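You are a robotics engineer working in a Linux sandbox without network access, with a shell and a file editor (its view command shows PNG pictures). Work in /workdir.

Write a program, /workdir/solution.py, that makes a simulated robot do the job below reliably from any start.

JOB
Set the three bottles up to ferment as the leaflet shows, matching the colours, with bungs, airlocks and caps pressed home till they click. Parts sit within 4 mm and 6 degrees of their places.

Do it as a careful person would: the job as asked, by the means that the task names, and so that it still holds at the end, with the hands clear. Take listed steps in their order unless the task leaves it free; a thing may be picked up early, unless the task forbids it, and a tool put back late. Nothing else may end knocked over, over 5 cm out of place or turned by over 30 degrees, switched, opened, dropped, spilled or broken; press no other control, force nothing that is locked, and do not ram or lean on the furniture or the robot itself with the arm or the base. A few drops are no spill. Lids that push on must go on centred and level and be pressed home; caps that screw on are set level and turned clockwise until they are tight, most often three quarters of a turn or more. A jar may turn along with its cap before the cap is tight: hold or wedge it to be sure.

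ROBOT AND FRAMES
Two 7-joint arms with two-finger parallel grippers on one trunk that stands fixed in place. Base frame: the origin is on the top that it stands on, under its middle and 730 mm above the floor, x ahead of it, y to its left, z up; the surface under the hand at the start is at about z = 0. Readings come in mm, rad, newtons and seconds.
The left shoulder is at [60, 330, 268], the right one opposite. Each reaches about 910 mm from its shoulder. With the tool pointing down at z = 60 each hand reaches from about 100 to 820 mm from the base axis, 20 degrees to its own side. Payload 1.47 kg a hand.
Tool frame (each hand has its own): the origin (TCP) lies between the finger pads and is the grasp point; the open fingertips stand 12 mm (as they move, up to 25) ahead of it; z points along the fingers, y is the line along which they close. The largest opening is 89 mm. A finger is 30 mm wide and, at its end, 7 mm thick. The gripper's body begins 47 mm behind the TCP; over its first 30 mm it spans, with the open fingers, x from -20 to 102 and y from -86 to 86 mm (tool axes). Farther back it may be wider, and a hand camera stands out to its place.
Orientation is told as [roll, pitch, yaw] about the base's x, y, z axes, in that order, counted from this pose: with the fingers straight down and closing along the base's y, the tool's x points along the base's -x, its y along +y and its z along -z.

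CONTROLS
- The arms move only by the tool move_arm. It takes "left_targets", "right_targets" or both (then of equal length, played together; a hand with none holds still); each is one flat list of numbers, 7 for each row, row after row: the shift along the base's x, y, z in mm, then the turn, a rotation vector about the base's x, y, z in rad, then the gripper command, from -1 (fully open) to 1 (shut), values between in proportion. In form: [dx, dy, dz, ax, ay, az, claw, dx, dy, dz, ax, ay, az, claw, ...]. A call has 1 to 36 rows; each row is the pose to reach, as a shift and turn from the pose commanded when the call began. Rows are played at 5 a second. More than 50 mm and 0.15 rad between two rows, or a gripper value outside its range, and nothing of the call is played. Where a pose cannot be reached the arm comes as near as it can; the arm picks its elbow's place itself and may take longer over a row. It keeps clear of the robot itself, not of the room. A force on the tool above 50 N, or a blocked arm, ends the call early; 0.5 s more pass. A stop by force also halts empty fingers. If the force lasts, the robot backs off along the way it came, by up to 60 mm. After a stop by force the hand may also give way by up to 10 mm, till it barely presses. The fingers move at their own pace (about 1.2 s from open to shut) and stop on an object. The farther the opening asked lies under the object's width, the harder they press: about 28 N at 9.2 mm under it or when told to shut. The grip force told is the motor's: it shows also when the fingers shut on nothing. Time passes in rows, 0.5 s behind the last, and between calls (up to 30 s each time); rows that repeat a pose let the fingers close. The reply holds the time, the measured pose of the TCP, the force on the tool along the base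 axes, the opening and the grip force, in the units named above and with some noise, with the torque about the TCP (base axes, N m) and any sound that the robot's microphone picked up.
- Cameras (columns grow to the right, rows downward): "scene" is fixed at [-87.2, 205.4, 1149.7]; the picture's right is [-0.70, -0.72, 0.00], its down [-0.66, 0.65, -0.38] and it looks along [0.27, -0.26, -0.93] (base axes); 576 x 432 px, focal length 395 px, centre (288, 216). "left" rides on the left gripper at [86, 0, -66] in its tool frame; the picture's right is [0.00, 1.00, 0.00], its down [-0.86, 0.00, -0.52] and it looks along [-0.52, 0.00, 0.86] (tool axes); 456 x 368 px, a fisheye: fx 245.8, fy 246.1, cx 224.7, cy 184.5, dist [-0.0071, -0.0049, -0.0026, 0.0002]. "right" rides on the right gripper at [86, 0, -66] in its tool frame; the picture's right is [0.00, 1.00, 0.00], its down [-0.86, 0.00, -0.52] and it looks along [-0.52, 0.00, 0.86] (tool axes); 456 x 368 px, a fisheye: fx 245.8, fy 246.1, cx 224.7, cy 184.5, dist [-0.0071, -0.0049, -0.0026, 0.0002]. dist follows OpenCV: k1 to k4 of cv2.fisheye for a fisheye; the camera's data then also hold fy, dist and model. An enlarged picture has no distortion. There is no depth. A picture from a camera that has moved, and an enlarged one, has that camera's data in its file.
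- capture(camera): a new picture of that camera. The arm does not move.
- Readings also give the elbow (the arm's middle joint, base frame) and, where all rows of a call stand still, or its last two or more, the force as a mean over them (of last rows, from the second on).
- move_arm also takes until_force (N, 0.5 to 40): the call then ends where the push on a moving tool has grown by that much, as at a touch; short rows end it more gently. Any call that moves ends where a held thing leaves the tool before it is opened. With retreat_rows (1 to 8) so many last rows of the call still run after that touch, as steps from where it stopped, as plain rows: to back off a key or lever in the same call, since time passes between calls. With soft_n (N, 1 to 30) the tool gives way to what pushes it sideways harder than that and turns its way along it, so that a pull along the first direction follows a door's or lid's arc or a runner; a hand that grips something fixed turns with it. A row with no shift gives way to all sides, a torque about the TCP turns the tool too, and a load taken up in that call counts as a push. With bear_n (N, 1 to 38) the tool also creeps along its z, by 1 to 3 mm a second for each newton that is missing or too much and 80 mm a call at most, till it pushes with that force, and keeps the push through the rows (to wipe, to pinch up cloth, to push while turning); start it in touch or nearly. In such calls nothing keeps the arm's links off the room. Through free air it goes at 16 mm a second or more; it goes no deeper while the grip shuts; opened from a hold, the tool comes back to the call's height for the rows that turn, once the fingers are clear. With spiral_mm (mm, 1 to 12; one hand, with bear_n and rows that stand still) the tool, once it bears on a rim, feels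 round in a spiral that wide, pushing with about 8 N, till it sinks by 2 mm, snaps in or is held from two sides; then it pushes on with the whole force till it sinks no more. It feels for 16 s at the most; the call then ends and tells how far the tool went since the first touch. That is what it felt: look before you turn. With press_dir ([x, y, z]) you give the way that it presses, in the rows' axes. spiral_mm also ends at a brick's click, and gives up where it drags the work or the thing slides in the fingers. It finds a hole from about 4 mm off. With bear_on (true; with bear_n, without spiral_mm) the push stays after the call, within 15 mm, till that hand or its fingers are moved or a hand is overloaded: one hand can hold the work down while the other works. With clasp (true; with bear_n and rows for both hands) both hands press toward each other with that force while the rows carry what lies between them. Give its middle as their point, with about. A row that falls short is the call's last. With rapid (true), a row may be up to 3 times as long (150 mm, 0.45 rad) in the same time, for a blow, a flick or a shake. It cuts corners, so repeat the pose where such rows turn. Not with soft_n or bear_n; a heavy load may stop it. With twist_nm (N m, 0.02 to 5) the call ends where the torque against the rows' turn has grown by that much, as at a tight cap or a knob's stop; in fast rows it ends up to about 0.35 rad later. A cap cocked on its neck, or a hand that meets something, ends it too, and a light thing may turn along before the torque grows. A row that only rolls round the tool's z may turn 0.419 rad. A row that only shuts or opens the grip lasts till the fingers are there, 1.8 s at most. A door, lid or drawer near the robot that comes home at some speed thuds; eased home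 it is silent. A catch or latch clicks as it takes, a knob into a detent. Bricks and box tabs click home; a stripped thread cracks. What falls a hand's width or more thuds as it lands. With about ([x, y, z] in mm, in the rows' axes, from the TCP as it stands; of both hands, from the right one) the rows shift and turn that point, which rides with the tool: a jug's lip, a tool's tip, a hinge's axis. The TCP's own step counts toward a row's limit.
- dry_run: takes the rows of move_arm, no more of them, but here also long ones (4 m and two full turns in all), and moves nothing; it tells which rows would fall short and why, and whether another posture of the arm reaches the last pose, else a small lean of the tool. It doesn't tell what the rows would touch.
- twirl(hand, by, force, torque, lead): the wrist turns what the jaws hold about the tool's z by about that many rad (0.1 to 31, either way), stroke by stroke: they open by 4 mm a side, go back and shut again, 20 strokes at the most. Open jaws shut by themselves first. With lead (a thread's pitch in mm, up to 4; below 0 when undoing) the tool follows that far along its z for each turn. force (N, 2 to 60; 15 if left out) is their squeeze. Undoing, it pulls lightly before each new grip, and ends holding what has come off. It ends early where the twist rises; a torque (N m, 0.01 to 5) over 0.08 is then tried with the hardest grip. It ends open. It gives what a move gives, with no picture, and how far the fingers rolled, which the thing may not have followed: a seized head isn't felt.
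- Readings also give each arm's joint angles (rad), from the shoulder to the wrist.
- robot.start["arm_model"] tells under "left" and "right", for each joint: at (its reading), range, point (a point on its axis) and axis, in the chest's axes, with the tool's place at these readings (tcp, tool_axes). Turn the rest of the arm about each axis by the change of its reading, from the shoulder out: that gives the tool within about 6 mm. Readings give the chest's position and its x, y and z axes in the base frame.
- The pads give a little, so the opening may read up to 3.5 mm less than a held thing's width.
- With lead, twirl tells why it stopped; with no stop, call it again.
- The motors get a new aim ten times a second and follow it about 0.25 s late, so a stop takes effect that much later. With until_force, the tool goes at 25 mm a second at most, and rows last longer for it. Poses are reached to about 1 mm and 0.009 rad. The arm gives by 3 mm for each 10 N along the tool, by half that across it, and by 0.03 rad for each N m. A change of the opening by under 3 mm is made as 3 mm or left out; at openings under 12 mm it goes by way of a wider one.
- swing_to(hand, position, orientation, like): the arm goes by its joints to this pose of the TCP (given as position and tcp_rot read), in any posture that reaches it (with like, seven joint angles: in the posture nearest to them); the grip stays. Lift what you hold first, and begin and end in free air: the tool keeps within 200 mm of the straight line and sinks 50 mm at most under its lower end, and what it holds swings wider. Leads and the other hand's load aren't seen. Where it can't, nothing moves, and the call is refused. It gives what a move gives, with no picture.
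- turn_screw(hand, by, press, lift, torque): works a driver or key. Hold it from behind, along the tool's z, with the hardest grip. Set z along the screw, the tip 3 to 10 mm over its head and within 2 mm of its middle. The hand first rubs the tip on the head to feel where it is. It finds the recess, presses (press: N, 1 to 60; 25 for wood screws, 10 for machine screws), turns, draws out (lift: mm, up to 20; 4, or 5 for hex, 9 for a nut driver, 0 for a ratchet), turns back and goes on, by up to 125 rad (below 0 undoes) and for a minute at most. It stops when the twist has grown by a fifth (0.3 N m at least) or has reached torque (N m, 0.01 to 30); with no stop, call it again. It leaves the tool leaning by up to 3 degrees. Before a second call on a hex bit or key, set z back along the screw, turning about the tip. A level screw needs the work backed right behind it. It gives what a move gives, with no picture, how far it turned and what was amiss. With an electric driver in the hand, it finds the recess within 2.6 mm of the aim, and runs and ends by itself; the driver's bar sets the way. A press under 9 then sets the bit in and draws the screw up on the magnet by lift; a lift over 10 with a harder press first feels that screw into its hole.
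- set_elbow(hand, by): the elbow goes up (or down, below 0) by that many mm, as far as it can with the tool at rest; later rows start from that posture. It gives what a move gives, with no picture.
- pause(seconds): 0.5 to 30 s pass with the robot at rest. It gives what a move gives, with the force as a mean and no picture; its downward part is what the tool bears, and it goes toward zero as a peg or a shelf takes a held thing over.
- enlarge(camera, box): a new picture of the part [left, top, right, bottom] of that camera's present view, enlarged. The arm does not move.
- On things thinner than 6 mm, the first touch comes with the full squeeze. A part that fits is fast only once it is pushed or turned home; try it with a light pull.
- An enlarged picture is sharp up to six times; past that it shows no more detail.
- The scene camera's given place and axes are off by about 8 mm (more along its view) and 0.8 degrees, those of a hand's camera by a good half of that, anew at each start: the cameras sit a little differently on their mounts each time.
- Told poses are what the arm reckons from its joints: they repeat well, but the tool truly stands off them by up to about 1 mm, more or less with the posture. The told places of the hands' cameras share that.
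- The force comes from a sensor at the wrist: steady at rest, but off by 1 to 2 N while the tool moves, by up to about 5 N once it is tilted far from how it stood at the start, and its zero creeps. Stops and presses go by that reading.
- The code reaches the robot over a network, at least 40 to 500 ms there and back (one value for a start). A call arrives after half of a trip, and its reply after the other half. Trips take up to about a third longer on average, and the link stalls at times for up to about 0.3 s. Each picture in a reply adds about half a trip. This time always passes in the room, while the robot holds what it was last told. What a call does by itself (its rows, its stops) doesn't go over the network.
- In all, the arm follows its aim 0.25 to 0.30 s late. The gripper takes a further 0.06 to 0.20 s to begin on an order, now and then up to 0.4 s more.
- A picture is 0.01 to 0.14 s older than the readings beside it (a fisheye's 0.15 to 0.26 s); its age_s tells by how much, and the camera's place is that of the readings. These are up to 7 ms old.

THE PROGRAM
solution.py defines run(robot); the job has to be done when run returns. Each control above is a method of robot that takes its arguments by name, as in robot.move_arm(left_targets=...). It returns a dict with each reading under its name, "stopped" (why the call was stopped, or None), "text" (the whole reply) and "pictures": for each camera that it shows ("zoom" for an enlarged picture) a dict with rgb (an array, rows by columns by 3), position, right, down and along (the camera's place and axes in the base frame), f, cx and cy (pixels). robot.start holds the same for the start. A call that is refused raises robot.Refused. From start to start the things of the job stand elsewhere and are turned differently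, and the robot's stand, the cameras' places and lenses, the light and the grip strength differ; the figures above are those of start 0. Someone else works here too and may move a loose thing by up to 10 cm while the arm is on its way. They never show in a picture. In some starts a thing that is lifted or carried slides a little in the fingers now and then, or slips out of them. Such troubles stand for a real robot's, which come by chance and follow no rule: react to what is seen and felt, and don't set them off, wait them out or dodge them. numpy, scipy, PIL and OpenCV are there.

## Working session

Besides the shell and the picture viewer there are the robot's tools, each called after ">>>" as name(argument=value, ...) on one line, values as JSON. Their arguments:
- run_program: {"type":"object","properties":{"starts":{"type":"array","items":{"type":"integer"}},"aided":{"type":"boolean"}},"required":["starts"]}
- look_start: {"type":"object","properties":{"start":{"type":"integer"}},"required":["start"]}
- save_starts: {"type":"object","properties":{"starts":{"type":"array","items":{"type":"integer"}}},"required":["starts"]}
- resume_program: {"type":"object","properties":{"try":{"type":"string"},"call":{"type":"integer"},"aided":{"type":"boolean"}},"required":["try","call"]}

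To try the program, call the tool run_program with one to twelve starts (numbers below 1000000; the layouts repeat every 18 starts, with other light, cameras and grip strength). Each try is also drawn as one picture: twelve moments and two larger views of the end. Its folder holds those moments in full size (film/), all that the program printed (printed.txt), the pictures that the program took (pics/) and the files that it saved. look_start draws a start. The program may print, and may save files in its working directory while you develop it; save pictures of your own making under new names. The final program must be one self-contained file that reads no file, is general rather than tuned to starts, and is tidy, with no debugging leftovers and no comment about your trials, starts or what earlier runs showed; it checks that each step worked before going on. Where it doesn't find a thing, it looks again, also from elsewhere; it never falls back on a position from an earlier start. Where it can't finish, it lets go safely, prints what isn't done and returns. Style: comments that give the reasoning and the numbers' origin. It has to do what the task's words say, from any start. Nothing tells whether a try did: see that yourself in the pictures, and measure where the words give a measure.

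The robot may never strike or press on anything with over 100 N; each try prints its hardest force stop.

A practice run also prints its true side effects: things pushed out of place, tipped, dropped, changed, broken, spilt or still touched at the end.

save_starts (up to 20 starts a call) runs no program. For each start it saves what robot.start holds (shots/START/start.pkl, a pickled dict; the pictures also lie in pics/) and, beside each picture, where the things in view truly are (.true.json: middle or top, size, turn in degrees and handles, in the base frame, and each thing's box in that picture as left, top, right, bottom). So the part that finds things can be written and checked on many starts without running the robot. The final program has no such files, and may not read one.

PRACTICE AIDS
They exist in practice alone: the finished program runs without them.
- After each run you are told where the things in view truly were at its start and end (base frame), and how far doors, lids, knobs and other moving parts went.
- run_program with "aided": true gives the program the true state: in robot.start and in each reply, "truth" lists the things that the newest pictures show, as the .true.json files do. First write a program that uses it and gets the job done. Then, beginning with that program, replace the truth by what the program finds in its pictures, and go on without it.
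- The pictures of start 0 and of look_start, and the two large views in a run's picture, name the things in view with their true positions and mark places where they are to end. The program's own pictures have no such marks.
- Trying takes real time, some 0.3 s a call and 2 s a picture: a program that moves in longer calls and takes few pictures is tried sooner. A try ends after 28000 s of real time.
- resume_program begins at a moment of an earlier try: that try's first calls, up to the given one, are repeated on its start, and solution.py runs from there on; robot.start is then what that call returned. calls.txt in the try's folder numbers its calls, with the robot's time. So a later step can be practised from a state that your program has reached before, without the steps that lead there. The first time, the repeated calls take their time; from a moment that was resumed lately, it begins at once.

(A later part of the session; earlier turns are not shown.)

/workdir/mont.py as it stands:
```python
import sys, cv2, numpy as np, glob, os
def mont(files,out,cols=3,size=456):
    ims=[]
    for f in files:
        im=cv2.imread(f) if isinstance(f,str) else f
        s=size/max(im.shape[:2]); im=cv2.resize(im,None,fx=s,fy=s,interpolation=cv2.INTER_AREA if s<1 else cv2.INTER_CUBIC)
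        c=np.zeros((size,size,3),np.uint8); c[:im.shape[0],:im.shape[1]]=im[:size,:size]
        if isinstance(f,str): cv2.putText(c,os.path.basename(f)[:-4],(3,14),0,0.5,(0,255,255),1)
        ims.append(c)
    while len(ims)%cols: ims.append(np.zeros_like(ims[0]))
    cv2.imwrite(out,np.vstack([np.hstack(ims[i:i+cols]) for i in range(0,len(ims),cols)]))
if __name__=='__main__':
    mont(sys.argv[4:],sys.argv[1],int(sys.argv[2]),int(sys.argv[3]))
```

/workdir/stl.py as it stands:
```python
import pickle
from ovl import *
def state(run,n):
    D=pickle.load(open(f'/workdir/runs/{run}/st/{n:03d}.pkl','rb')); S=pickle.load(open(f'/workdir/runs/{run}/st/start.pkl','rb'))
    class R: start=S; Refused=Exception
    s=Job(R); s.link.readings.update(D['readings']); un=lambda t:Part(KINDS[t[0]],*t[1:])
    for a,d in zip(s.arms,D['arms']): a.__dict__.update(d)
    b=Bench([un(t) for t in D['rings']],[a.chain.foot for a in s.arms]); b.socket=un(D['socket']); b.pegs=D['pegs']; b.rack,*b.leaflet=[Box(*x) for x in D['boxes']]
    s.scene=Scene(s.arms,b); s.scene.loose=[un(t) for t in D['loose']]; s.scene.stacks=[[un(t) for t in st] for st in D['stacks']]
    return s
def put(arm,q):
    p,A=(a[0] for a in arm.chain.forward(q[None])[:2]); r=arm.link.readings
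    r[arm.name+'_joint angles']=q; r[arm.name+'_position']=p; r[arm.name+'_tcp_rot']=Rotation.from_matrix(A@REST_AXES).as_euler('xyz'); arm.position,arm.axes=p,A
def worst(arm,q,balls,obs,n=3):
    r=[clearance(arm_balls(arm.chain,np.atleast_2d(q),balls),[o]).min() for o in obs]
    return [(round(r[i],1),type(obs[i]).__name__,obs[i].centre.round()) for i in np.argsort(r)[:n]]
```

```bash
cd /workdir; cat src/g_plan.py
```

```text
# ---------------------------------------------------------------------------- grasps

NOTCH = 15 * DEGREE  # the step of the headings and tilts that are tried
GAP = 4.5            # between a pad and the part, as the fingers pass it
EASY, FAIR = 11, 15  # costs of a move: one beyond FAIR is worth a detour


@dataclass(eq=False)
class Hold:
    """A way to have a part between the pads."""
    part: Part      # in the tool frame
    contact: float  # the place on its axis that is gripped
    lean: float     # the tool's tilt while the part is upright, or at any time if held endwise
    width: float
    cost: float

    @property
    def endwise(self):
        return abs(self.part.axis[1]) > 0.5


@dataclass(eq=False)
class Stance:
    """A pose of the hand at a part, which it comes to and leaves straight from above."""
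    hold: Hold
    heading: float
    rise: float
    posture: np.ndarray  # at the upper end
    cost: float

    def pose_at(self, part):
        position, axes = poses_at(part, [self.hold], np.array([self.heading]))
        return position[0], axes[0]


@lru_cache(None)
def holds_of(kind, cramped):
    """Holds in which only the pads touch.

    For cramped places (1) there are also those near a pad's edge, and for the worst (2) the
    same with the tilts in between.
    """
    holds = []
    edges = product((0, -8, 8), (0, 3)) if cramped else [(0, 0)]
    grips = enumerate(kind.grips if cramped else kind.grips[:2])
    leans = (np.arange(-12, 12) + 0.5 * (cramped == 2)) * NOTCH
    for (aside, short), (rank, (radius, contact, past)), lean in product(edges, grips, leans):
        axis = np.array([np.sin(lean), 0, -np.cos(lean)])
        point = np.array([aside, 0, fingertip(2 * radius) - past + short])
        part = Part(kind, point - axis * contact, axis)
        if clearance(hand_balls(2 * radius + 3.2)[None], drums_of([part]))[0] >= 0:
            cost = 0.5 * rank + abs(aside) / 8 + short / 2 + 3 * (radius < 5)
            holds.append(Hold(part, contact, lean, 2 * radius, cost))
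    if cramped == 1 and kind is AIRLOCK:  # one that lies along something is taken by its ends
        size = kind.shape.length
        for sign, aside, tilt in product((-1, 1), (0, -7, 7), np.arange(-2, 3) * NOTCH):
            origin = np.array([aside, -sign * size / 2, fingertip(size) - 7])
            part = Part(kind, origin, np.array([0.0, sign, 0.0]))
            holds.append(Hold(part, size / 2, tilt, size, 5 + abs(aside) / 7))
    return holds


def stands(part):
    return abs(part.axis[2]) > np.cos(10 * DEGREE)


def poses_at(part, holds, headings):
    """The tool's poses that give these holds. A lying part sets the heading, but for its sign."""
    lean, sideways = np.array([(hold.lean, hold.part.axis[1]) for hold in holds]).T
    slope = 0.0 if part.axis[2] > 0 else np.pi
    if not stands(part):
        own = heading_of(part.axis)
        sign = np.where(np.cos(headings - own) > 0, 1, -1)
        headings = own + np.where(sideways, sideways * np.pi / 2, (sign < 0) * np.pi)
        slope = np.where(sideways, 0, sign * np.arccos(part.axis[2]))
    axes = tool_axes(headings, wrap(lean - slope))
    contact = np.array([hold.contact for hold in holds])[:, None]
    gripped = np.array([hold.part.at(hold.contact) for hold in holds])
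    return part.at(contact) - (axes @ gripped[..., None])[..., 0], axes


def hand_room(position, axes, width, obstacles):
    """The room of the fingers over the top, of the fingers beside things, and of the rest.

    The first obstacle is the top. The tips reach lowest once they have closed.
    """
    closed = carried(finger_balls(width), position, axes)
    fingers = np.hstack([closed, carried(finger_balls(width + 2 * GAP), position, axes)])
    return np.array([clearance(closed, obstacles[:1]), clearance(fingers, obstacles[1:]),
                     clearance(carried(HAND_BODY, position, axes), obstacles)])


def stances(arm, part, holds, obstacles, clear_height):
    """The best stance for each hold that the arm can take; the tips come from clear_height."""
    if stands(part):
        headings = np.arange(24) * NOTCH
        holds = [hold for hold in holds if -hold.part.axis[2] * part.axis[2] > 0.4]
    else:
        headings = heading_of(part.axis) + np.array([0, np.pi])
        holds = [hold for hold in holds if not hold.endwise or abs(part.axis[2]) < 0.15]
    if not holds:
        return {}
    index, heading = grid(np.arange(len(holds)), headings)
    position, axes = poses_at(part, [holds[i] for i in index], heading)
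    tilt = np.abs(heading_and_tilt(axes)[1])
    width = np.array([hold.width for hold in holds])[index]
    rise = np.maximum(clear_height - position[:, 2] - axes[:, 2, 2] * 22 + 15 * np.sin(tilt), 30)
    # The wrist lies 258 behind the TCP and reaches 645 from the shoulder.
    stretch = length(position - 258 * axes[..., 2] - arm.chain.shoulder)
    cost = np.where((tilt < 65 * DEGREE) & (stretch < 645), 2 * tilt ** 2 + 2 * tilt, np.inf)
    near = [obstacles[0]] + [o for o in obstacles[1:] if o.distance(part.middle) < 420]
    now = np.flatnonzero(cost < np.inf)
    floor, fingers, body = hand_room(position[now], axes[now], width[now], near)
    fits = (floor > 0.7) & (fingers > 0) & (body > 0)
    cost[now] += np.where(fits, 4 / (1 + np.abs(fingers)) + 12 / (3 + np.abs(body)), np.inf)
    now = np.flatnonzero(cost < np.inf)
    if not len(now):
        return {}
    upper, valid = arm.chain.solve(position[now] + np.outer(rise[now], UP), axes[now])
    q, room, strain, hand = upper, ROOMY, 0, finger_balls(width[now] + 2 * GAP)
    for share in (1, 0.6, 0.3, 0.1, 0):
        there = position[now] + np.outer(rise[now] * share, UP)
        q, reached = arm.chain.follow(q, there, axes[now])
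        valid &= reached
        for balls in (HAND_BODY, hand) if share else ():
            valid &= clearance(carried(balls, there, axes[now]), near) >= 0
        room = np.minimum(room, clearance(arm.chain.link_balls(q)[:, 9:], obstacles))
        strain = np.maximum(strain, arm.chain.strain(q))
    strain = strain + 0.1 * np.abs(upper - arm.posture).max(1)  # between equals, the nearest
    cost[now] += np.where(valid & (room > 0), 10 / (5 + np.abs(room)) + strain, np.inf)
    best = {}
    for i, posture in zip(now, upper):
        hold = holds[index[i]]
        if cost[i] < (best[hold].cost if hold in best else np.inf):
            best[hold] = Stance(hold, heading[i], rise[i], posture, cost[i])
    return best


@dataclass(eq=False)
class Move:
    """One part taken from where it is to a target."""
    arm: Arm
    part: Part
    target: Part
    pick: Stance
    place: Stance
    penalty: float = 0.0  # for moves like it that did not work

    def resembles(self, other):
        return (self.arm is other.arm and self.part.kind is other.part.kind
                and length(self.part.middle - other.part.middle) < 20
                and abs(self.pick.hold.lean - other.pick.hold.lean) < 1.5 * NOTCH
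                and np.cos(self.pick.heading - other.pick.heading) > 0.8)

    @property
    def cost(self):
        """A seat is found best with an upright hand; an airlock that lay needs half a right angle."""
        hold, usual = self.pick.hold, 45 * DEGREE if self.part.kind is AIRLOCK else 15 * DEGREE
        slant = max(0, abs(hold.lean) - usual) / NOTCH * (self.target.origin[2] > 17)
        return hold.cost + self.pick.cost + self.place.cost + 3 * slant + self.penalty


def cheapest(moves):
    return min(filter(None, moves), key=lambda move: move.cost, default=None)


class Scene:
    """What is where, and which move is to be made next."""

    def __init__(self, arms, bench):
        self.arms, self.bench = arms, bench
        self.loose = []
        self.stacks = [[], [], [], []]  # in the three rings, and in the socket
        self.steps = [list(zip(kinds, range(3))) for kinds in
                      (BOTTLES, BUNGS, [AIRLOCK] * 3, [FLOAT] * 3, [CAP] * 3)] + [[(THERMOMETER, 3)]]
        self.failed = []  # moves that did not work, each with its penalty
        self.missed = []  # parts that were not where they had been seen
        self.memo = {}

    def undone(self):
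        """The steps that are left, each as its kinds and their stacks."""
        left = [[(kind, i) for kind, i in step if all(p.kind is not kind for p in self.stacks[i])]
                for step in self.steps]
        return [step for step in left if step]

    def unpressed(self):
        return [part for part in sum(self.stacks, [])
                if SEATS[part.kind.family].clicks and not part.pressed]

    def seat_of(self, i):
        """The thing that takes the next part of a stack."""
        below = [part for part in self.stacks[i] if part.kind is not FLOAT]
        return below[-1] if below else [*self.bench.rings, self.bench.socket][i]

    def target(self, kind, i, height=None):
        height = SEATS[kind.family].release if height is None else height
        return Part(kind, np.append(self.seat_of(i).origin[:2], height))

    def parts(self):
        return self.loose + sum(self.stacks, [])

    def parts_before(self, kind):
        """The stacks as they will be when a kind's last part is due."""
        parts = []
        for step in self.steps:
            parts += [self.target(k, i, SEATS[k.family].home) for k, i in step]
            if step[0][0].family == kind.family:
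                return parts[:-len(step)] if len(step) == 1 else parts
        return parts

    def obstacles(self, arm, parts, other_posture=None):
        other = next(a for a in self.arms if a is not arm)
        posture = other.parked if other_posture is None else other_posture
        return self.bench.obstacles() + drums_of(parts) + robot_obstacles(arm, other, posture)

    def stances(self, arm, part, cramped, parts, clear_height):
        key = (arm.name, part.kind, *part.origin, *part.axis, cramped, tuple(parts), clear_height)
        if key not in self.memo:
            self.memo[key] = stances(arm, part, holds_of(part.kind, cramped),
                                     self.obstacles(arm, parts), clear_height)
        return self.memo[key]

    def hover_height(self, part):
        """Where the tips wait till the place has been looked at: over any thing set there."""
        tallest = max(other.heights[1] for other in [part, *self.loose]
                      if other is part or other.kind is not THERMOMETER)
        return round(max(tallest + 25, part.heights[1] + 48, 100))

    def picks(self, arm, part, cramped, parts):
        return self.stances(arm, part, cramped, parts, self.hover_height(part))

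    def can_pick(self, part, parts):
        parts = [other for other in parts if other is not part]
        return any(self.picks(arm, part, cramped, parts) for cramped in range(3) for arm in self.arms)

    def move(self, part, target, parts, entry=0.0):
        """The best way to take a part to a target among these parts, or None."""
        parts = [other for other in parts if other is not part]
        clear_height = round(max(entry, target.heights[0] + 20) + 40 + target.kind.shape.length)
        moves = []
        for cramped, good_enough in enumerate((EASY, FAIR, np.inf)):
            for arm in self.arms:
                picks = self.picks(arm, part, cramped, parts)
                places = picks and self.stances(arm, target, cramped, parts, clear_height)
                moves += [Move(arm, part, target, picks[hold], places[hold])
                          for hold in picks if hold in places]
            for move in moves:
                move.penalty = sum(cost for other, cost in self.failed if move.resembles(other))
            if any(move.cost < good_enough for move in moves):
                break
        return cheapest(moves)

    def move_home(self, part, i, parts):
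        return self.move(part, self.target(part.kind, i), parts, SEATS[part.kind.family].entry)

    def free_spots(self, part, near):
        """Places on the bare top with room for the hand, those near a point first."""
        x, y = grid(np.arange(170, 620, 25), np.arange(-520, 620, 25))
        spots = np.column_stack([x, y, np.full(len(x), 25.0)])
        others = [other for other in self.loose if other is not part]
        room = np.min([o.distance(spots) for o in self.obstacles(self.arms[0], others)[1:]], 0)
        room = np.minimum(room, np.minimum(self.bench.tray.distance(spots) - 15,
                                           -self.bench.top.distance(spots) - 40))
        cost = np.linalg.norm(spots - near, axis=1) - 6 * np.minimum(room, 95)
        chosen = []
        for i in np.argsort(cost):
            if room[i] > 55 and all(np.linalg.norm(spots[i] - spot) > 70 for spot in chosen):
                chosen.append(spots[i])
        return [spot * [1, 1, 0] for spot in chosen[:10]]

    def rests(self, part, spot, turns):
        """The ways to put a part on a spot that leave so many quarter turns to be made."""
        if turns != 1 and part.kind not in SLENDER:
            return [resting(part.kind, UP if turns == 0 else -UP, 0).moved(spot)]
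        foot = min((arm.chain.foot for arm in self.arms), key=lambda foot: length(foot - spot))
        return [resting(part.kind, level(heading_of(foot - spot) + twist), 0).moved(spot)
                for twist in (0, 0.9, -0.9)]  # the lower end points away from the arm

    def move_aside(self, part, i):
        """A move to a free spot from which the part can be taken further, or None.

        A hand turns a part by a quarter turn at most. So one that has fallen over is first
        stood up, and one that stands on its head is first laid on its side.
        """
        present = [other for other in self.parts() if other is not part]
        if part.detours >= 5 or not self.can_pick(part, present):
            return None
        seat = self.seat_of(i).origin
        later = [other for other in self.parts_before(part.kind)
                 if other.kind is not part.kind or length((other.origin - seat)[:2]) > 30]
        later += [other for other in self.loose if other is not part]
        due = 0 if part.kind in SLENDER else round(angle_between(part.axis, UP) / (np.pi / 2))
        spots = self.free_spots(part, (part.middle + seat) / 2)
        for turns in range(max(due - 1, 0), due + 1):
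            found = []
            for spot in spots:
                for rest in self.rests(part, spot, turns):
                    if not (first := self.move(part, rest, present)):
                        continue
                    if turns:
                        second = cheapest(self.move(rest, onward, present)
                                          for onward in self.rests(part, spot, turns - 1))
                    else:
                        second = self.move_home(rest, i, later)
                    if second:
                        found.append((first.cost + second.cost, second.cost, first))
                if len(found) > 3 or any(onward < EASY for _, onward, _ in found):
                    break
            if found:
                return min(found, key=lambda f: f[0])[2]
        return None

    def stack_for(self, part):
        """The nearest stack that lacks such a part."""
        wanting = [i for step in self.undone() for kind, i in step if kind is part.kind]
        return min(wanting, key=lambda i: np.linalg.norm(self.seat_of(i).origin - part.origin))

    def in_the_way(self, part):
        """Whether a part lies on the tray, or the stacks would shut it in."""
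        due = self.undone()[0][0][0].family
        if part.kind.family == due:
            return False
        if clearance(part.balls(3)[None], [replace(self.bench.tray, half=(36, 175, 100))])[0] < 0:
            return True
        return not self.can_pick(part, self.parts_before(part.kind))

    def next_move(self):
        """The next move, and the stack that it leads to, which is None for a move aside."""
        step, self.memo = self.undone()[0], {}
        for part in self.loose:
            if not part.vetted and self.in_the_way(part):
                if move := self.move_aside(part, self.stack_for(part)):
                    return move, None
            part.vetted = True
        ready = [part for part in self.loose if any(part.kind is kind for kind, _ in step)]
        moves = {(part, i): self.move_home(part, i, self.parts())
                 for part in ready for kind, i in step if kind is part.kind}
        if not moves:
            raise Mishap(f"no {step[0][0].name} is to be seen")
        # Share the parts out so that the fewest need a detour, and begin with the easiest.
        sharings = [[(part, i) for part, (_, i) in zip(order, step) if (part, i) in moves]
                    for order in permutations(ready + [None] * (len(step) - len(ready)), len(step))]

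        def cost(pair):
            return moves[pair].cost if moves[pair] else 100
        pairs = sorted(min(sharings, key=lambda s: sum(cost(p) - 200 for p in s)), key=cost)
        if cost(pairs[0]) < FAIR:
            return moves[pairs[0]], pairs[0][1]
        for part, i in pairs:
            if not part.detours and (move := self.move_aside(part, i)):
                return move, None
        if moves[pairs[0]]:
            return moves[pairs[0]], pairs[0][1]
        part, i = pairs[0]
        if move := self.move_aside(part, i):
            return move, None
        # Else its neighbours have to go, if the part can be had without them.
        neighbours = sorted((p for p in self.loose if p is not part and p.kind is not THERMOMETER),
                            key=lambda p: length(p.middle - part.middle))

        def can_be_had(gone):
            return self.can_pick(part, [other for other in self.parts() if other not in gone])
        for ranks in () if can_be_had([]) else ([0], [1], [2], [0, 1], [0, 1, 2]):
            gone = [neighbours[k] for k in ranks if k < len(neighbours)]
            for other in gone if can_be_had(gone) else ():
                if move := self.move_aside(other, self.stack_for(other)):
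                    return move, None
        raise Mishap(f"no way was found to fetch the {part.kind.name}")
```

```bash
cd /workdir; cat src/i_job.py; cat tail_dev.py; cat t2.py
```

```text
# ---------------------------------------------------------------------------- the job

SQUEEZE = 9.5  # an opening this far under a part's width gives the full grip
# Where to try once a part has come down on the rim, in tolerances of the seat: along the
# camera's line of sight first, where a picture tells least, then across it.
OFFSETS = [(0, 0), (0, 0), (1, 0), (-1, 0), (0, 1), (0, -1), (2, 0), (-2, 0), (3, 0), (-3, 0)]
PATIENCE = 10  # mishaps in a row, with no part put in its place between them
MOST_STEPS = 150  # the job itself has 16 moves and 9 presses
PLACES = [f"to the {ring.name}" for ring in RINGS] + ["to the socket"]


class Job(Surveyor):
    def __init__(self, robot):
        super().__init__(robot)
        self.current = None  # the move that is under way
        self.doubted = None  # the stack at which a step has begun and not ended well

    def approach(self, arm, stance):
        self.take_turn(arm, stance.posture)
        arm.way_out = arm.position[2]

    def rise(self, arm):
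        """Leave a place straight upward."""
        height, arm.way_out = arm.way_out, None
        if height is not None:
            arm.move(arm.position + UP * max(height - arm.position[2], 0), step=25, hold=2)

    def holds(self, move):
        """Whether the pads are on something as wide as the part; they give by up to 3.5."""
        arm = move.arm
        return -5 < arm.opening - move.pick.hold.width < 3 and arm.reading("grasp_force") > 8

    def check_grip(self, move):
        if not self.holds(move):
            raise Mishap(f"the {move.part.kind.name} is not in the fingers")

    def fetch(self, move):
        """Look at a part from above and from near, grip it, and lift it.

        Tells whether it could: seen from near, the part may be the other way round, or
        leave the fingers no room.
        """
        arm, part, stance, hold = move.arm, move.part, move.pick, move.pick.hold
        bench = self.scene.bench
        arm.set_opening(hold.width + 2 * GAP)
        self.approach(arm, stance)
        views = [self.review(arm)]
        position, axes = stance.pose_at(part)
        hover = UP * min(part.heights[1] + 38 - position[2], stance.rise)
        arm.move(position + hover, axes, hold=2)
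        views.append(self.enlarge(arm, corners_round([part, flipped(part)], 10)))
        views = [self.screened(view, part) for view in views]
        seen, trust = recognise([part], views[1:], bench)
        if trust < 0.45:  # it has been moved since
            self.miss(part)
        if seen.kind in HOLLOW and looks_hollow(seen, views[1]):
            seen = flipped(seen)
        if seen.axis @ part.axis < 0.9 or length(seen.middle - part.middle) > 7:
            print(f"the {part.kind.name} lies otherwise than it seemed")
            self.rise(arm)
            part.take_pose(seen)
            self.tell_ends(part)
            return False
        part.take_pose(measure(seen, views, bench)[0])
        position, axes = stance.pose_at(part)
        if hand_room(position[None], axes[None], hold.width, self.obstacles(arm, part)).min() < -1:
            self.rise(arm)
            return False
        if length((position - arm.position)[:2]) > 1.5:
            arm.move(position + hover, axes)
        if arm.move(position, axes, until_force=6):
            if arm.position[2] > position[2] + 2.5:
                raise Mishap(f"the fingers met something beside the {part.kind.name}")
            arm.move(arm.position + UP * 2)
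        arm.set_opening(max(hold.width - SQUEEZE, 0))
        self.check_grip(move)
        off = part.into(*arm.measured()).at(hold.contact) - hold.part.at(hold.contact)
        arm.load = hold.part.moved(off * [1, 0, 1])  # the pads have centred it between them
        self.scene.loose.remove(part)
        self.rise(arm)
        self.check_grip(move)
        self.measure_load(arm, self.enlarge(arm, corners_round([arm.carried()], 10)))
        return True

    def measure_load(self, arm, view):
        """See how the load sits: it can slide and turn between the pads, but not across them.

        The camera tells its distance poorly, so it counts as having slid only if that fits
        clearly better. Against the room, a clear part is not lighter than its background.
        """
        view.screen([])
        position, axes = arm.measured()
        load = arm.carried()
        cue = "glass" if load.kind is AIRLOCK else None
        found, support = fit(load, [view], 0.7, (0.005, 0.01, 0.005), (1.5, 0.8), cue, axes)
        slid, better = fit(load, [view], (3, 0.7, 3), (0.01, 0.08, 0.01), (6, 3, 1.5, 0.8), cue, axes)
        if better > support + 0.12:
            found, support = slid, better
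        if support < 0.35:  # stray edges alone give 0.2
            raise Mishap(f"the {load.kind.name} has shifted in the fingers")
        if support > 0.45:
            arm.load = found.into(position, axes)

    def bring(self, arm, target, share=1.0, **manner):
        """Move so that the load takes the target's pose, by what the joints measure now."""
        position, axes = arm.measured()
        load = arm.carried()
        twist = np.cross(load.axis, target.axis)
        twist = turn(twist * (length(twist) > 0.012))  # less than that is the joints' play
        shift = target.origin - position - twist @ (load.origin - position)
        return arm.move(arm.position + share * shift, twist @ arm.axes, **manner)

    def measure_seat(self, move, i, views):
        """Take a picture of the load together with its seat, so that the camera's errors cancel."""
        arm, seat = move.arm, self.scene.seat_of(i)
        self.check_grip(move)
        load, rim = arm.carried(), np.append(seat.origin[:2], SEATS[move.part.kind.family].entry)
        reach = min(seat.kind.shape.radius, 38 if seat.kind in RINGS else 20) + 8
        around = level(np.arange(8) * np.pi / 4) * reach
        view = self.enlarge(arm, np.vstack([rim + around, rim + around - UP * 15,
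                                            corners_round([load], 5)]))
        self.measure_load(arm, view)
        views.append(self.screened(view, seat))
        found, support = fit(seat, views[-2:], (2, 2, 0.7), 0, (4, 2, 1))
        if support > 0.3:
            seat.origin = np.append(found.origin[:2], seat.origin[2])
        return support

    def insert(self, move, i):
        """Lower the load into its seat. If it stops on the rim, lift it and try a little aside."""
        arm, kind, views = move.arm, move.part.kind, []
        seat = SEATS[kind.family]
        self.approach(arm, move.place)
        if self.measure_seat(move, i, views) < 0.3:
            raise Mishap(f"the {self.scene.seat_of(i).kind.name} is not where it was")
        for offset in OFFSETS:
            self.bring(arm, self.scene.target(kind, i, seat.entry + 12), step=20, hold=2)
            self.measure_seat(move, i, views)
            aside = turn(UP * heading_and_tilt(arm.axes)[0])[:, :2] @ offset * seat.tolerance
            target = self.scene.target(kind, i, seat.entry + 4).moved(aside)
            for share in (1, 0.6, 0.6, 0.6):  # the arm overshoots by 0.5 where it turns back
                self.bring(arm, target, share, hold=1)
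                if length((arm.carried().origin - target.origin)[:2]) < 0.3 * seat.tolerance:
                    break
            self.check_grip(move)
            self.link.sounds.clear()
            bottom = seat.release - (0 if kind is FLOAT else 4)
            for force in (5, 12):  # a touch first; more only for a part that is in and rubs
                arm.move(arm.position - UP * (arm.carried().origin[2] - bottom), step=3,
                         until_force=force)
                depth = seat.entry - arm.carried().origin[2]
                if depth > seat.entry - seat.release - 3.2:
                    return
                if depth < 4:
                    break
            self.check_grip(move)
        raise Mishap(f"the {kind.name} does not go into its place")

    def let_go(self, move):
        move.arm.load = None
        move.arm.set_opening(move.pick.hold.width + 2 * GAP)
        self.rise(move.arm)

    def check_placed(self, arm, part, i):
        """See that the top part of a stack sits in its place, within the job's 4 mm.

        Where one picture leaves a doubt, more are taken from other sides.
        """
        views = []
        for heading in (None, -70, 70, 0):
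            if heading is not None:
                self.hover(arm, part.origin, 340, heading)
            views.append(self.enlarge(arm, corners_round([part], 12)))
            views[-1].screen([])
            twist, limit = (0.1, 4) if len(views) > 2 else (0, 2.5)
            found, support = fit(part, views, (2, 2, 3), twist, (8, 4, 1.5))
            if support > 0.3 and length(found.middle - part.middle) < limit:
                return
        self.scene.stacks[i].remove(part)
        if support < 0.5:
            raise Mishap(f"the {part.kind.name} is not in its place")
        print(f"the {part.kind.name} sits askew, and is taken up anew")
        self.scene.loose.append(Part(part.kind, found.origin, found.axis))

    def set_down(self, move, target):
        """Lower the load till it rests, and let it go."""
        arm = move.arm
        for height, step in ((35, 20), (-4, 4)):
            if self.bring(arm, target.moved(UP * height), step=step, until_force=4):
                break
        rest = arm.carried()
        self.let_go(move)
        self.scene.loose.append(replace(rest, detours=move.part.detours + 1, vetted=True))

    def put_aside(self, move):
        arm = move.arm
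        self.approach(arm, move.place)
        self.check_grip(move)
        self.review(arm)
        self.measure_load(arm, self.enlarge(arm, corners_round([arm.carried()], 10)))
        self.set_down(move, move.target)

    def press(self, part, i):
        """Press a push fit home with the fingertips: a grip would slide at 24 N."""
        opening = 14  # the tips then span the hole of a bung and the mouth of an airlock
        top = part.kind.shape.length
        hold = Hold(Part(part.kind, UP * (fingertip(opening) + top), -UP), top, 0, opening, 0)
        others = [other for other in self.scene.parts() if other is not part]
        options = []
        for arm in self.arms:
            obstacles = self.scene.obstacles(arm, others)
            idle = np.abs(arm.posture - arm.parked).max() < 0.1
            options += [(stance.cost + 2 * idle, arm, stance) for stance in
                        stances(arm, part, [hold], obstacles, part.heights[1] + 45).values()]
        if not options:
            raise Mishap(f"no hand can press the {part.kind.name}")
        _, arm, stance = min(options, key=lambda option: option[0])
        arm.set_opening(opening)
        self.approach(arm, stance)
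        position, axes = stance.pose_at(part)
        # They click at 5 to 35 N. The arm gives 1 mm for 1.7 N, so 34 mm is way enough; the
        # stop comes 0.3 s late, so the harder pushes go slower.
        felt = False
        for force, step in ((22, 2), (33, 1.3), (40, 1.2)):
            arm.move(position + UP * 4, axes, step=25)
            self.link.sounds.clear()
            felt |= arm.move(position - UP * 34, step=step, until_force=force)
            part.pressed = self.link.clicked()
            if part.pressed or not felt:
                break
        part.presses += 1
        self.rise(arm)
        if part.pressed:
            part.origin[2] = SEATS[part.kind.family].home
        elif felt:
            print(f"the {part.kind.name} did not click")
            self.check_placed(arm, part, i)
        else:
            self.scene.stacks[i].remove(part)
            raise Mishap(f"the {part.kind.name} is not in its place")

    def recheck(self, i):
        """Look whether the top part of a stack is still there."""
        for part in self.scene.stacks[i][-1:]:
            arm = min(self.arms, key=lambda arm: length(arm.chain.foot - part.origin))
            self.travel(self.other(arm), self.other(arm).parked)
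            self.hover(arm, part.origin, 340, 0)
            self.check_placed(arm, part, i)

    def put_on_stack(self, move, i):
        kind, seat = move.part.kind, SEATS[move.part.kind.family]
        self.link.sounds.clear()
        try:
            self.insert(move, i)
        except Mishap:
            if self.holds(move):
                raise
            print(f"the {kind.name} slipped out of the fingers")  # perhaps into its place
        part = self.scene.target(kind, i, seat.release if seat.clicks else seat.home)
        part.pressed = self.link.clicked()
        self.scene.stacks[i].append(part)
        self.let_go(move)
        self.check_placed(move.arm, part, i)

    def step(self):
        """Press one part, or make one move. Tells whether there was anything left to do."""
        self.current = None
        if self.doubted is not None:
            self.recheck(self.doubted)
            self.doubted = None
        for i, stack in enumerate(self.scene.stacks):
            if stack and stack[-1] in self.scene.unpressed() and stack[-1].presses < 3:
                self.doubted = i
                self.press(stack[-1], i)
                self.doubted = None
                return True
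        if not self.scene.undone():
            return False
        move, i = self.scene.next_move()
        print(f"taking the {move.part.kind.name} " + ("aside" if i is None else PLACES[i]))
        self.current = move
        if not self.fetch(move):
            self.scene.failed.append((move, 3))
        elif i is None:
            self.put_aside(move)
        else:
            self.doubted = i
            self.put_on_stack(move, i)
            self.doubted = None
        return True

    def recover(self):
        """Get the hands free and out from between the things."""
        for arm in self.arms:
            holds = arm.load is not None and self.holds(self.current)
            if not holds:
                arm.load = None
                if arm.reading("grasp_force") > 8:
                    arm.set_opening(min(arm.opening + 2 * GAP, FULL_OPENING))
            self.rise(arm)
            if holds:
                self.approach(arm, self.current.pick)
                self.set_down(self.current, self.current.part)
            arm.set_opening(FULL_OPENING)

    def left_to_do(self):
        if self.scene is None:
            return ["everything, as the top could not be surveyed"]
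        return ([f"pressing the {part.kind.name} till it clicks" for part in self.scene.unpressed()]
                + [f"taking the {kind.name} {PLACES[i]}" for kind, i in sum(self.scene.undone(), [])])

    def work(self):
        """Go on step by step; after a mishap, look at the top again, each time from elsewhere."""
        upset, stale, mishaps, least = False, True, 0, np.inf
        for _ in range(MOST_STEPS):
            try:
                if upset:
                    self.recover()
                    upset = False
                if stale:
                    self.survey((mishaps + 1) % 3 - 1)
                    stale = False
                elif not self.step():
                    return
            except Mishap as mishap:
                print(mishap)
                blocked = isinstance(mishap, Blocked)
                if self.current and not (upset or stale):  # a slip says little against a move
                    self.scene.failed.append((self.current, 9 if blocked else 3))
                upset, stale, mishaps = True, stale or not blocked, mishaps + 1
            if self.scene and len(sum(self.scene.undone(), [])) < least:
                mishaps, least = 0, len(sum(self.scene.undone(), []))
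            if mishaps >= PATIENCE:
                return

    def finish(self):
        """Put down whatever is held, and take the hands away."""
        with suppress(Mishap):
            self.recover()
        for arm in self.arms:
            with suppress(Mishap):
                if arm.load:  # it could not be put back: lower it till it rests on something
                    arm.way_out = arm.position[2]
                    arm.move(arm.position - UP * (arm.carried().heights[0] + 5), until_force=4)
                    self.let_go(self.current)
                self.travel(arm, arm.parked)


def run(robot):
    job = Job(robot)
    job.work()
    job.finish()
    left = job.left_to_do()
    print("not done: " + "; ".join(left) if left else "done")
import pickle, time, sys, traceback, os
np.set_printoptions(suppress=True, precision=1, linewidth=200)
_run = run
RESUMES = [('021_start300', 405, True), ('021_start303', 371, True)]
def run(robot):
    global fit
    log = open('log.txt', 'w', buffering=1); os.makedirs('ov', exist_ok=True)
    T = dict(n=0, truth=[], t0=time.time(), k=0)
    def L(*a): print(f"[{T['n']}]", *a, file=log)
    call = Link.call
    def c(self, control, **a):
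        T['n'] += 1
        try: r = call(self, control, **a)
        except Mishap as e: T['n'] -= 1; L('REFUSED', control, e); raise
        if r.get('truth'): T['truth'] = r['truth']
        if control in ('move_arm', 'swing_to'):
            h = a.get('hand') or ('left' if 'left_targets' in a else 'right')
            what = f"swing to {np.array(a['position'])}" if control == 'swing_to' else f"move {np.array(a[h+'_targets'][-7:-4])} rot {np.degrees(np.linalg.norm(a[h+'_targets'][-4:-1])):.1f} uf={a.get('until_force')}"
            L(h[0].upper(), what, f"t={r['t']} at {np.array(r[h+'_position'])} w={r[h+'_width']} g={r[h+'_grasp_force']} F={r[h+'_wrist_force']}", 'STOP ' + str(r['stopped'])[:110] if r['stopped'] else '', 'HEARD ' + str(r['heard']) if r.get('heard') else '')
        return r
    Link.call = c
    vi = View.__init__
    def v(self, picture, arm, b=None): vi(self, picture, arm, b); self.picture = picture
    View.__init__ = v
    _fit = fit
    def f(part, views, *a, **k):
        out, sup = _fit(part, views, *a, **k)
        who = sys._getframe(1).f_code.co_name
        if who == 'measure': who = sys._getframe(2).f_code.co_name
        if who == 'confirm': who = sys._getframe(3).f_code.co_name
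        if who == 'rated': who = sys._getframe(4).f_code.co_name if len(views) == 1 and k.get('_') is None and sys._getframe(3).f_locals.get('others') is None else ''
        if who in ('fetch', 'measure_load', 'measure_seat', 'review', 'tell_ends') or who.startswith('check'):
            tr = ''
            if T['truth']:
                x = min(T['truth'], key=lambda x: np.linalg.norm(out.middle - x['centre'])); tr = f"| vs {x['name']} {out.middle - x['centre']} tilt {x['tilt']}"
            L('  FIT', who, part.kind.name, f"sup {sup:.2f} d={out.middle - part.middle} dang={np.degrees(angle_between(out.axis, part.axis)):.1f} o={out.origin} tilt={np.degrees(angle_between(out.axis, UP)):.1f}", tr)
            if who != 'review' or sup < 0.55:
                w = views[-1]; T['k'] += 1; im = w.rgb[..., ::-1].copy()
                A = axes_round(out.axis); P, _ = out.kind.shape.outline((w.eye - out.origin) @ A, 1.5); P = out.origin + P @ A.T; U = w.project(P)
                for u, s in zip(U, w.shows(P, U)): cv2.circle(im, (int(u[0] + .5), int(u[1] + .5)), 0, (255, 255, 0) if s else (0, 0, 255), -1)
                name = f"ov/{T['n']:03d}_{who[-6:]}_{part.kind.family}"
                if os.path.exists(name + '.jpg'): name += '_b'
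                cv2.imwrite(name + '.jpg', im)
                pickle.dump(dict(views=[(x.picture, x.depth, x.arm.mount, x.arm.grey) for x in views], part=(part.kind.name, part.origin, part.axis), out=(out.origin, out.axis), a=a, k=k, truth=T['truth']), open(name + '.pkl', 'wb'))
        return out, sup
    fit = f
    def wrap_method(cls, name, show):
        m = getattr(cls, name)
        def g(self, *a, **k):
            t = time.time()
            try: r = m(self, *a, **k)
            except Mishap as e: L('MISHAP in', name, e); raise
            L('==', name, f'{time.time() - t:.0f}s', show(self, a, r)); return r
        setattr(cls, name, g)
    def say(s, a, r):
        m, i = r; t = [np.degrees(heading_and_tilt(st.pose_at(p)[1])).round() for p, st in ((m.part, m.pick), (m.target, m.place))]
        return f"{m.arm.name} {m.part.kind.name} {m.part.middle} -> {i} {m.target.middle} cost {m.cost:.1f} head/tilt {t} contact {m.pick.hold.contact} hc {m.pick.hold.cost}"
    wrap_method(Scene, 'next_move', say)
    wrap_method(Job, 'survey', lambda s, a, r: ' '.join(f"{p.kind.name}{p.middle}/{np.degrees(angle_between(p.axis, UP)):.0f}" for p in s.scene.loose) + f" mounts {[x.mount * [1, 1, 1, 57.3, 57.3, 57.3] for x in s.arms]}")
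    for n in ('fetch', 'insert', 'press', 'put_aside', 'set_down', 'check_placed', 'recover'): wrap_method(Job, n, lambda s, a, r: r)
    global REPORT
    def REPORT(*a):
        if a[0] == 'hollow': L('  HOLLOW', a[1].kind.name, a[1].middle, a[1].axis, f'{a[2]:.3f}')
    ww = Journey.winding_way
    def w2(s, *a):
        t = time.time(); r = ww(s, *a); L('WINDING', f'{time.time() - t:.0f}s', None if r is None else len(r)); return r
    Journey.winding_way = w2
    sw = Job.sweep
    def sweep(s, arm, shift=0):
        views = sw(s, arm, shift)
        if s.scene: pickle.dump(dict(views=[(x.picture, x.robot_balls) for x in views], mount=arm.mount, grey=arm.grey, truth=T['truth']), open(f"st/sweep{T['n']:03d}.pkl", 'wb'))
        return views
    Job.sweep = sweep
    step = Job.step
    def dump(p): return (p.kind.name, p.origin, p.axis, p.vetted, p.detours, p.pressed)
    KINDS = {k.name: k for k in BOTTLES + BUNGS + RINGS + [AIRLOCK, FLOAT, CAP, THERMOMETER, SOCKET]}
    def undump(t): return Part(KINDS[t[0]], *t[1:])
    def saving_step(s):
        b = s.scene.bench; os.makedirs('st', exist_ok=True)
        pickle.dump(dict(start={k: v for k, v in s.link.robot.start.items()} if T['n'] < 0 else None, loose=[dump(p) for p in s.scene.loose], stacks=[[dump(p) for p in st] for st in s.scene.stacks], rings=[dump(p) for p in b.rings], socket=dump(b.socket),
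                         boxes=[(x.centre, x.half, x.axes) for x in [b.rack] + b.leaflet], pegs=b.pegs,
                         arms=[dict(position=a.position, axes=a.axes, asked_opening=a.asked_opening, mount=a.mount, grey=a.grey, way_out=a.way_out) for a in s.arms], readings={k: v for k, v in s.link.readings.items() if k not in ('pictures', 'truth')}), open(f"st/{T['n']:03d}.pkl", 'wb'))
        return step(s)
    Job.step = saving_step
    RESUME = next((r for r in RESUMES if robot.start['t'] > 1 and abs(pickle.load(open(f'/workdir/runs/{r[0]}/st/{r[1]:03d}.pkl', 'rb'))['readings']['t'] - robot.start['t']) < 3), None)
    if RESUME:
        D = pickle.load(open(f'/workdir/runs/{RESUME[0]}/st/{RESUME[1]:03d}.pkl', 'rb')); S = pickle.load(open(f'/workdir/runs/{RESUME[0]}/st/start.pkl', 'rb')); T['n'] = RESUME[1]
        class Rb:
            start = S
            def __getattr__(self, k): return getattr(robot0, k)
        robot0, robot = robot, Rb()
        def resumed(s, shift):
            Job.survey = survey; s.link.readings.update(D['readings'])
            for a, d in zip(s.arms, D['arms']): a.__dict__.update(d)
            b = Bench([undump(t) for t in D['rings']], [a.chain.foot for a in s.arms]); b.socket = undump(D['socket']); b.pegs = D['pegs']; b.rack, *b.leaflet = [Box(*x) for x in D['boxes']]
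            s.scene = Scene(s.arms, b); s.scene.loose = [undump(t) for t in D['loose']]; s.scene.stacks = [[undump(t) for t in st] for st in D['stacks']]
            if RESUME[2]: s.survey(0)
        survey = Job.survey; Job.survey = resumed
    else: S = dict(robot.start)
    os.makedirs('st', exist_ok=True); pickle.dump(S, open('st/start.pkl', 'wb'))
    try: _run(robot)
    except Exception: traceback.print_exc(file=log); raise
    finally: import resource; L('END real', round(time.time() - T['t0']), 'MB', resource.getrusage(0).ru_maxrss // 1024)
from dl import *
import prog, sv, gc
NAME=sv.NAME
def first(i):
    j=load(RUNS[i])
    for v in j.views:
        if v.robot_balls is None: print('no balls')
        v.screen([])
    P=Plans(j.views); rings=[fit(r,nearest_views(j.views,r,8),(5,5,0))[0] for r in find_rings(P)]
    B=Bench(rings,[a.chain.foot for a in j.arms]); sc=B.find_leaflet(P),B.find_rack(P); j.scene=Scene(j.arms,B)
    return j
def check(j,label):
    rep=[]; prog.REPORT=lambda *a:a[0]!='hollow' and rep.append(a); t=time.time()
    j.take_stock(j.views); out=[]
    for kind,score,trust,p in rep:
        T=[x for x in j.truth if x['name']==NAME.get(p.kind.name,p.kind.name)] or [dict(centre=[0,0,999],tilt=0)]; x=min(T,key=lambda x:np.linalg.norm(p.middle-x['centre'])); e=p.middle-x['centre']
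        tl=np.degrees(angle_between(p.axis,UP)); good=np.linalg.norm(e)<4.5 and abs(tl-x['tilt'])<6; taken=any(p is q for q in j.scene.loose)
        if good and taken: out.append(f"{kind.name[:3]} {score:.2f}/{trust:.2f}") if trust<0.6 else 0
        elif taken: out.append(f"[WRONG {kind.name} {score:.2f}/{trust:.2f} {e.round()} at {p.middle.round()} tilt {tl:.0f}/{x['tilt']}]")
        elif good and not any(overlap(p,q) for q in j.scene.loose): out.append(f"[LOST {kind.name} {score:.2f}/{trust:.2f}]")
        elif trust>0.2 and not any(overlap(p,q) for q in j.scene.parts()): out.append(f"(ghost {kind.name[:3]} {score:.2f}/{trust:.2f})")
    print(label,f"{len(j.scene.loose)}/{len(sum(j.scene.undone(),[]))}",'%.0fs'%(time.time()-t),*out,flush=True)
if __name__=='__main__':
  for a in sys.argv[1:]:
    j=sv.resurvey(a.split(':')[0],int(a.split(':')[1])) if ':' in a else first(int(a))
    check(j,a); del j; gc.collect()
```

```bash
cd /workdir; cat sv.py; cat dl.py | cut -c1-220; ls runs/024_start312/st | tr '\n' ' '; echo; ls runs/024_start309/st | tr '\n' ' '; echo; ls runs/024_start301/st | tr '\n' ' '; nproc; free -g
```

```text
# offline re-survey: sv.py run call(of the survey's end)
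from stl import *
import time
NAME={'airlock':'airlock','float':'airlock float','cap':'dust cap','plum bottle':'plum wine bottle','gooseberry bottle':'gooseberry wine bottle'}
def resurvey(run,n):
    s=state(run,max(k for k in (int(f[-7:-4]) for f in glob.glob(f"runs/{run}/st/[0-9]*.pkl")) if k<=n)); fs=sorted(f for f in glob.glob(f'runs/{run}/st/sweep*.pkl') if int(f[-7:-4])<=n)[-2:]
    sw=[]; s.truth=[]
    for f,a in zip(fs,s.arms):
        d=pickle.load(open(f,'rb')); sw.append([View(p,a,b) for p,b in d['views']]); s.truth+=d['truth']
    s.views=sum(sw,[]); it=iter(sw)
    s.travel=lambda *a:None; s.sweep=lambda a,sh:next(it)
    return s
if __name__=='__main__':
    import prog
    s=resurvey(sys.argv[1],int(sys.argv[2])); m=prog.measure
    def mm(part,views,bench,*a):
        r=m(part,views,bench,*a)
        if len(sys.argv)>3 and sys.argv[3] in part.kind.name: print('   ',part.kind.name,part.middle,part.axis,'->',r[0].middle,r[0].axis,round(r[1],2),plausibility(r[0],bench))
        return r
    prog.measure=mm
    t=time.time(); s.survey(0); print('%.0fs'%(time.time()-t))
    for p in s.scene.loose: print(p.kind.name,p.middle.round(),round(np.degrees(angle_between(p.axis,UP))),round(m(p,nearest_views(s.views,p,5),s.scene.bench)[1],2))
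import pickle,glob,sys,time
from prog import *
from mont import mont
np.set_printoptions(suppress=True,precision=2,linewidth=200)
def load(path):
    D=pickle.load(open(path+'/data.pkl','rb'))
    class R:
        start={**D['start'],'pictures':{'left':None,'right':None}}; Refused=Exception
    j=Job(R); j.truth=D['truth']; j.views=[]; j.close={}
    for a in j.arms:
        a.mount=D['mount'][a.name]; a.grey=D['grey'][a.name]
        s,w,c=[[View(p,a,b) for p,b in vs] for vs in D['views'][a.name]]
        j.views+=s+w; j.close[a.name]=c; a.survey=s; a.cal=w
    return j
def circles(v,balls,im,col=(0,255,255),k=1):
    for b in balls:
        d=np.linalg.norm(b[:3]-v.eye)
        if d<b[3]+5: continue
        u=v.project(b[:3]); cv2.circle(im,(int(u[0]*k),int(u[1]*k)),int(k*v.focal[0]*np.arcsin(b[3]/d)),col,1)
RUNS=sorted(glob.glob('/workdir/runs/01[456]_start*'),key=lambda p:int(p.split('start')[-1])%18)
def ortho(views,z,x0,x1,y0,y1,res,step=50,gain=110):
    X,Y=np.meshgrid(np.arange(x1,x0,-res),np.arange(y1,y0,-res),indexing='ij'); P=np.dstack([X,Y,0*X+z]); st=[]
    for v in views:
        u=v.project(P); c=sample(v.image,u); c[~(v.holds(u,3)&(u[...,1]<330 if v.bend else True))]=np.nan; c[c.max(-1)<0.3]=np.nan; st.append(c)
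    return np.uint8(np.clip(np.nan_to_num(np.nanmedian(st,0))*gain,0,255))[...,::-1].copy()
import warnings; warnings.simplefilter('ignore')
107.pkl 131.pkl 152.pkl 172.pkl 195.pkl 199.pkl 222.pkl 228.pkl 256.pkl 263.pkl 322.pkl 343.pkl 350.pkl 374.pkl 395.pkl 402.pkl 450.pkl 499.pkl 548.pkl 598.pkl 647.pkl 696.pkl 746.pkl 795.pkl 844.pkl start.pkl sweep301.pkl sweep322.pkl sweep429.pkl sweep450.pkl sweep479.pkl sweep499.pkl sweep528.pkl sweep548.pkl sweep577.pkl sweep598.pkl sweep627.pkl sweep647.pkl sweep676.pkl sweep696.pkl sweep725.pkl sweep746.pkl sweep775.pkl sweep795.pkl sweep824.pkl sweep844.pkl 
108.pkl 130.pkl 153.pkl 180.pkl 195.pkl 254.pkl 287.pkl 297.pkl 305.pkl 331.pkl 336.pkl 357.pkl 386.pkl 393.pkl 416.pkl 426.pkl 446.pkl 453.pkl 501.pkl 550.pkl 611.pkl 620.pkl 626.pkl 632.pkl 638.pkl 644.pkl 650.pkl start.pkl sweep233.pkl sweep254.pkl sweep480.pkl sweep501.pkl sweep530.pkl sweep550.pkl sweep591.pkl sweep611.pkl 
1003.pkl 1027.pkl 231.pkl 251.pkl 274.pkl 297.pkl 319.pkl 324.pkl 351.pkl 358.pkl 381.pkl 388.pkl 409.pkl 414.pkl 435.pkl 463.pkl 468.pkl 522.pkl 573.pkl 595.pkl 602.pkl 624.pkl 651.pkl 668.pkl 678.pkl 696.pkl 716.pkl 723.pkl 781.pkl 785.pkl 833.pkl 839.pkl 859.pkl 944.pkl 975.pkl 998.pkl start.pkl sweep205.pkl sweep225.pkl sweep495.pkl sweep516.pkl sweep547.pkl sweep567.pkl sweep916.pkl sweep937.pkl 2
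               total        used        free      shared  buff/cache   available
Mem:               3           0           3           0           0           3
Swap:              0           0           0
```

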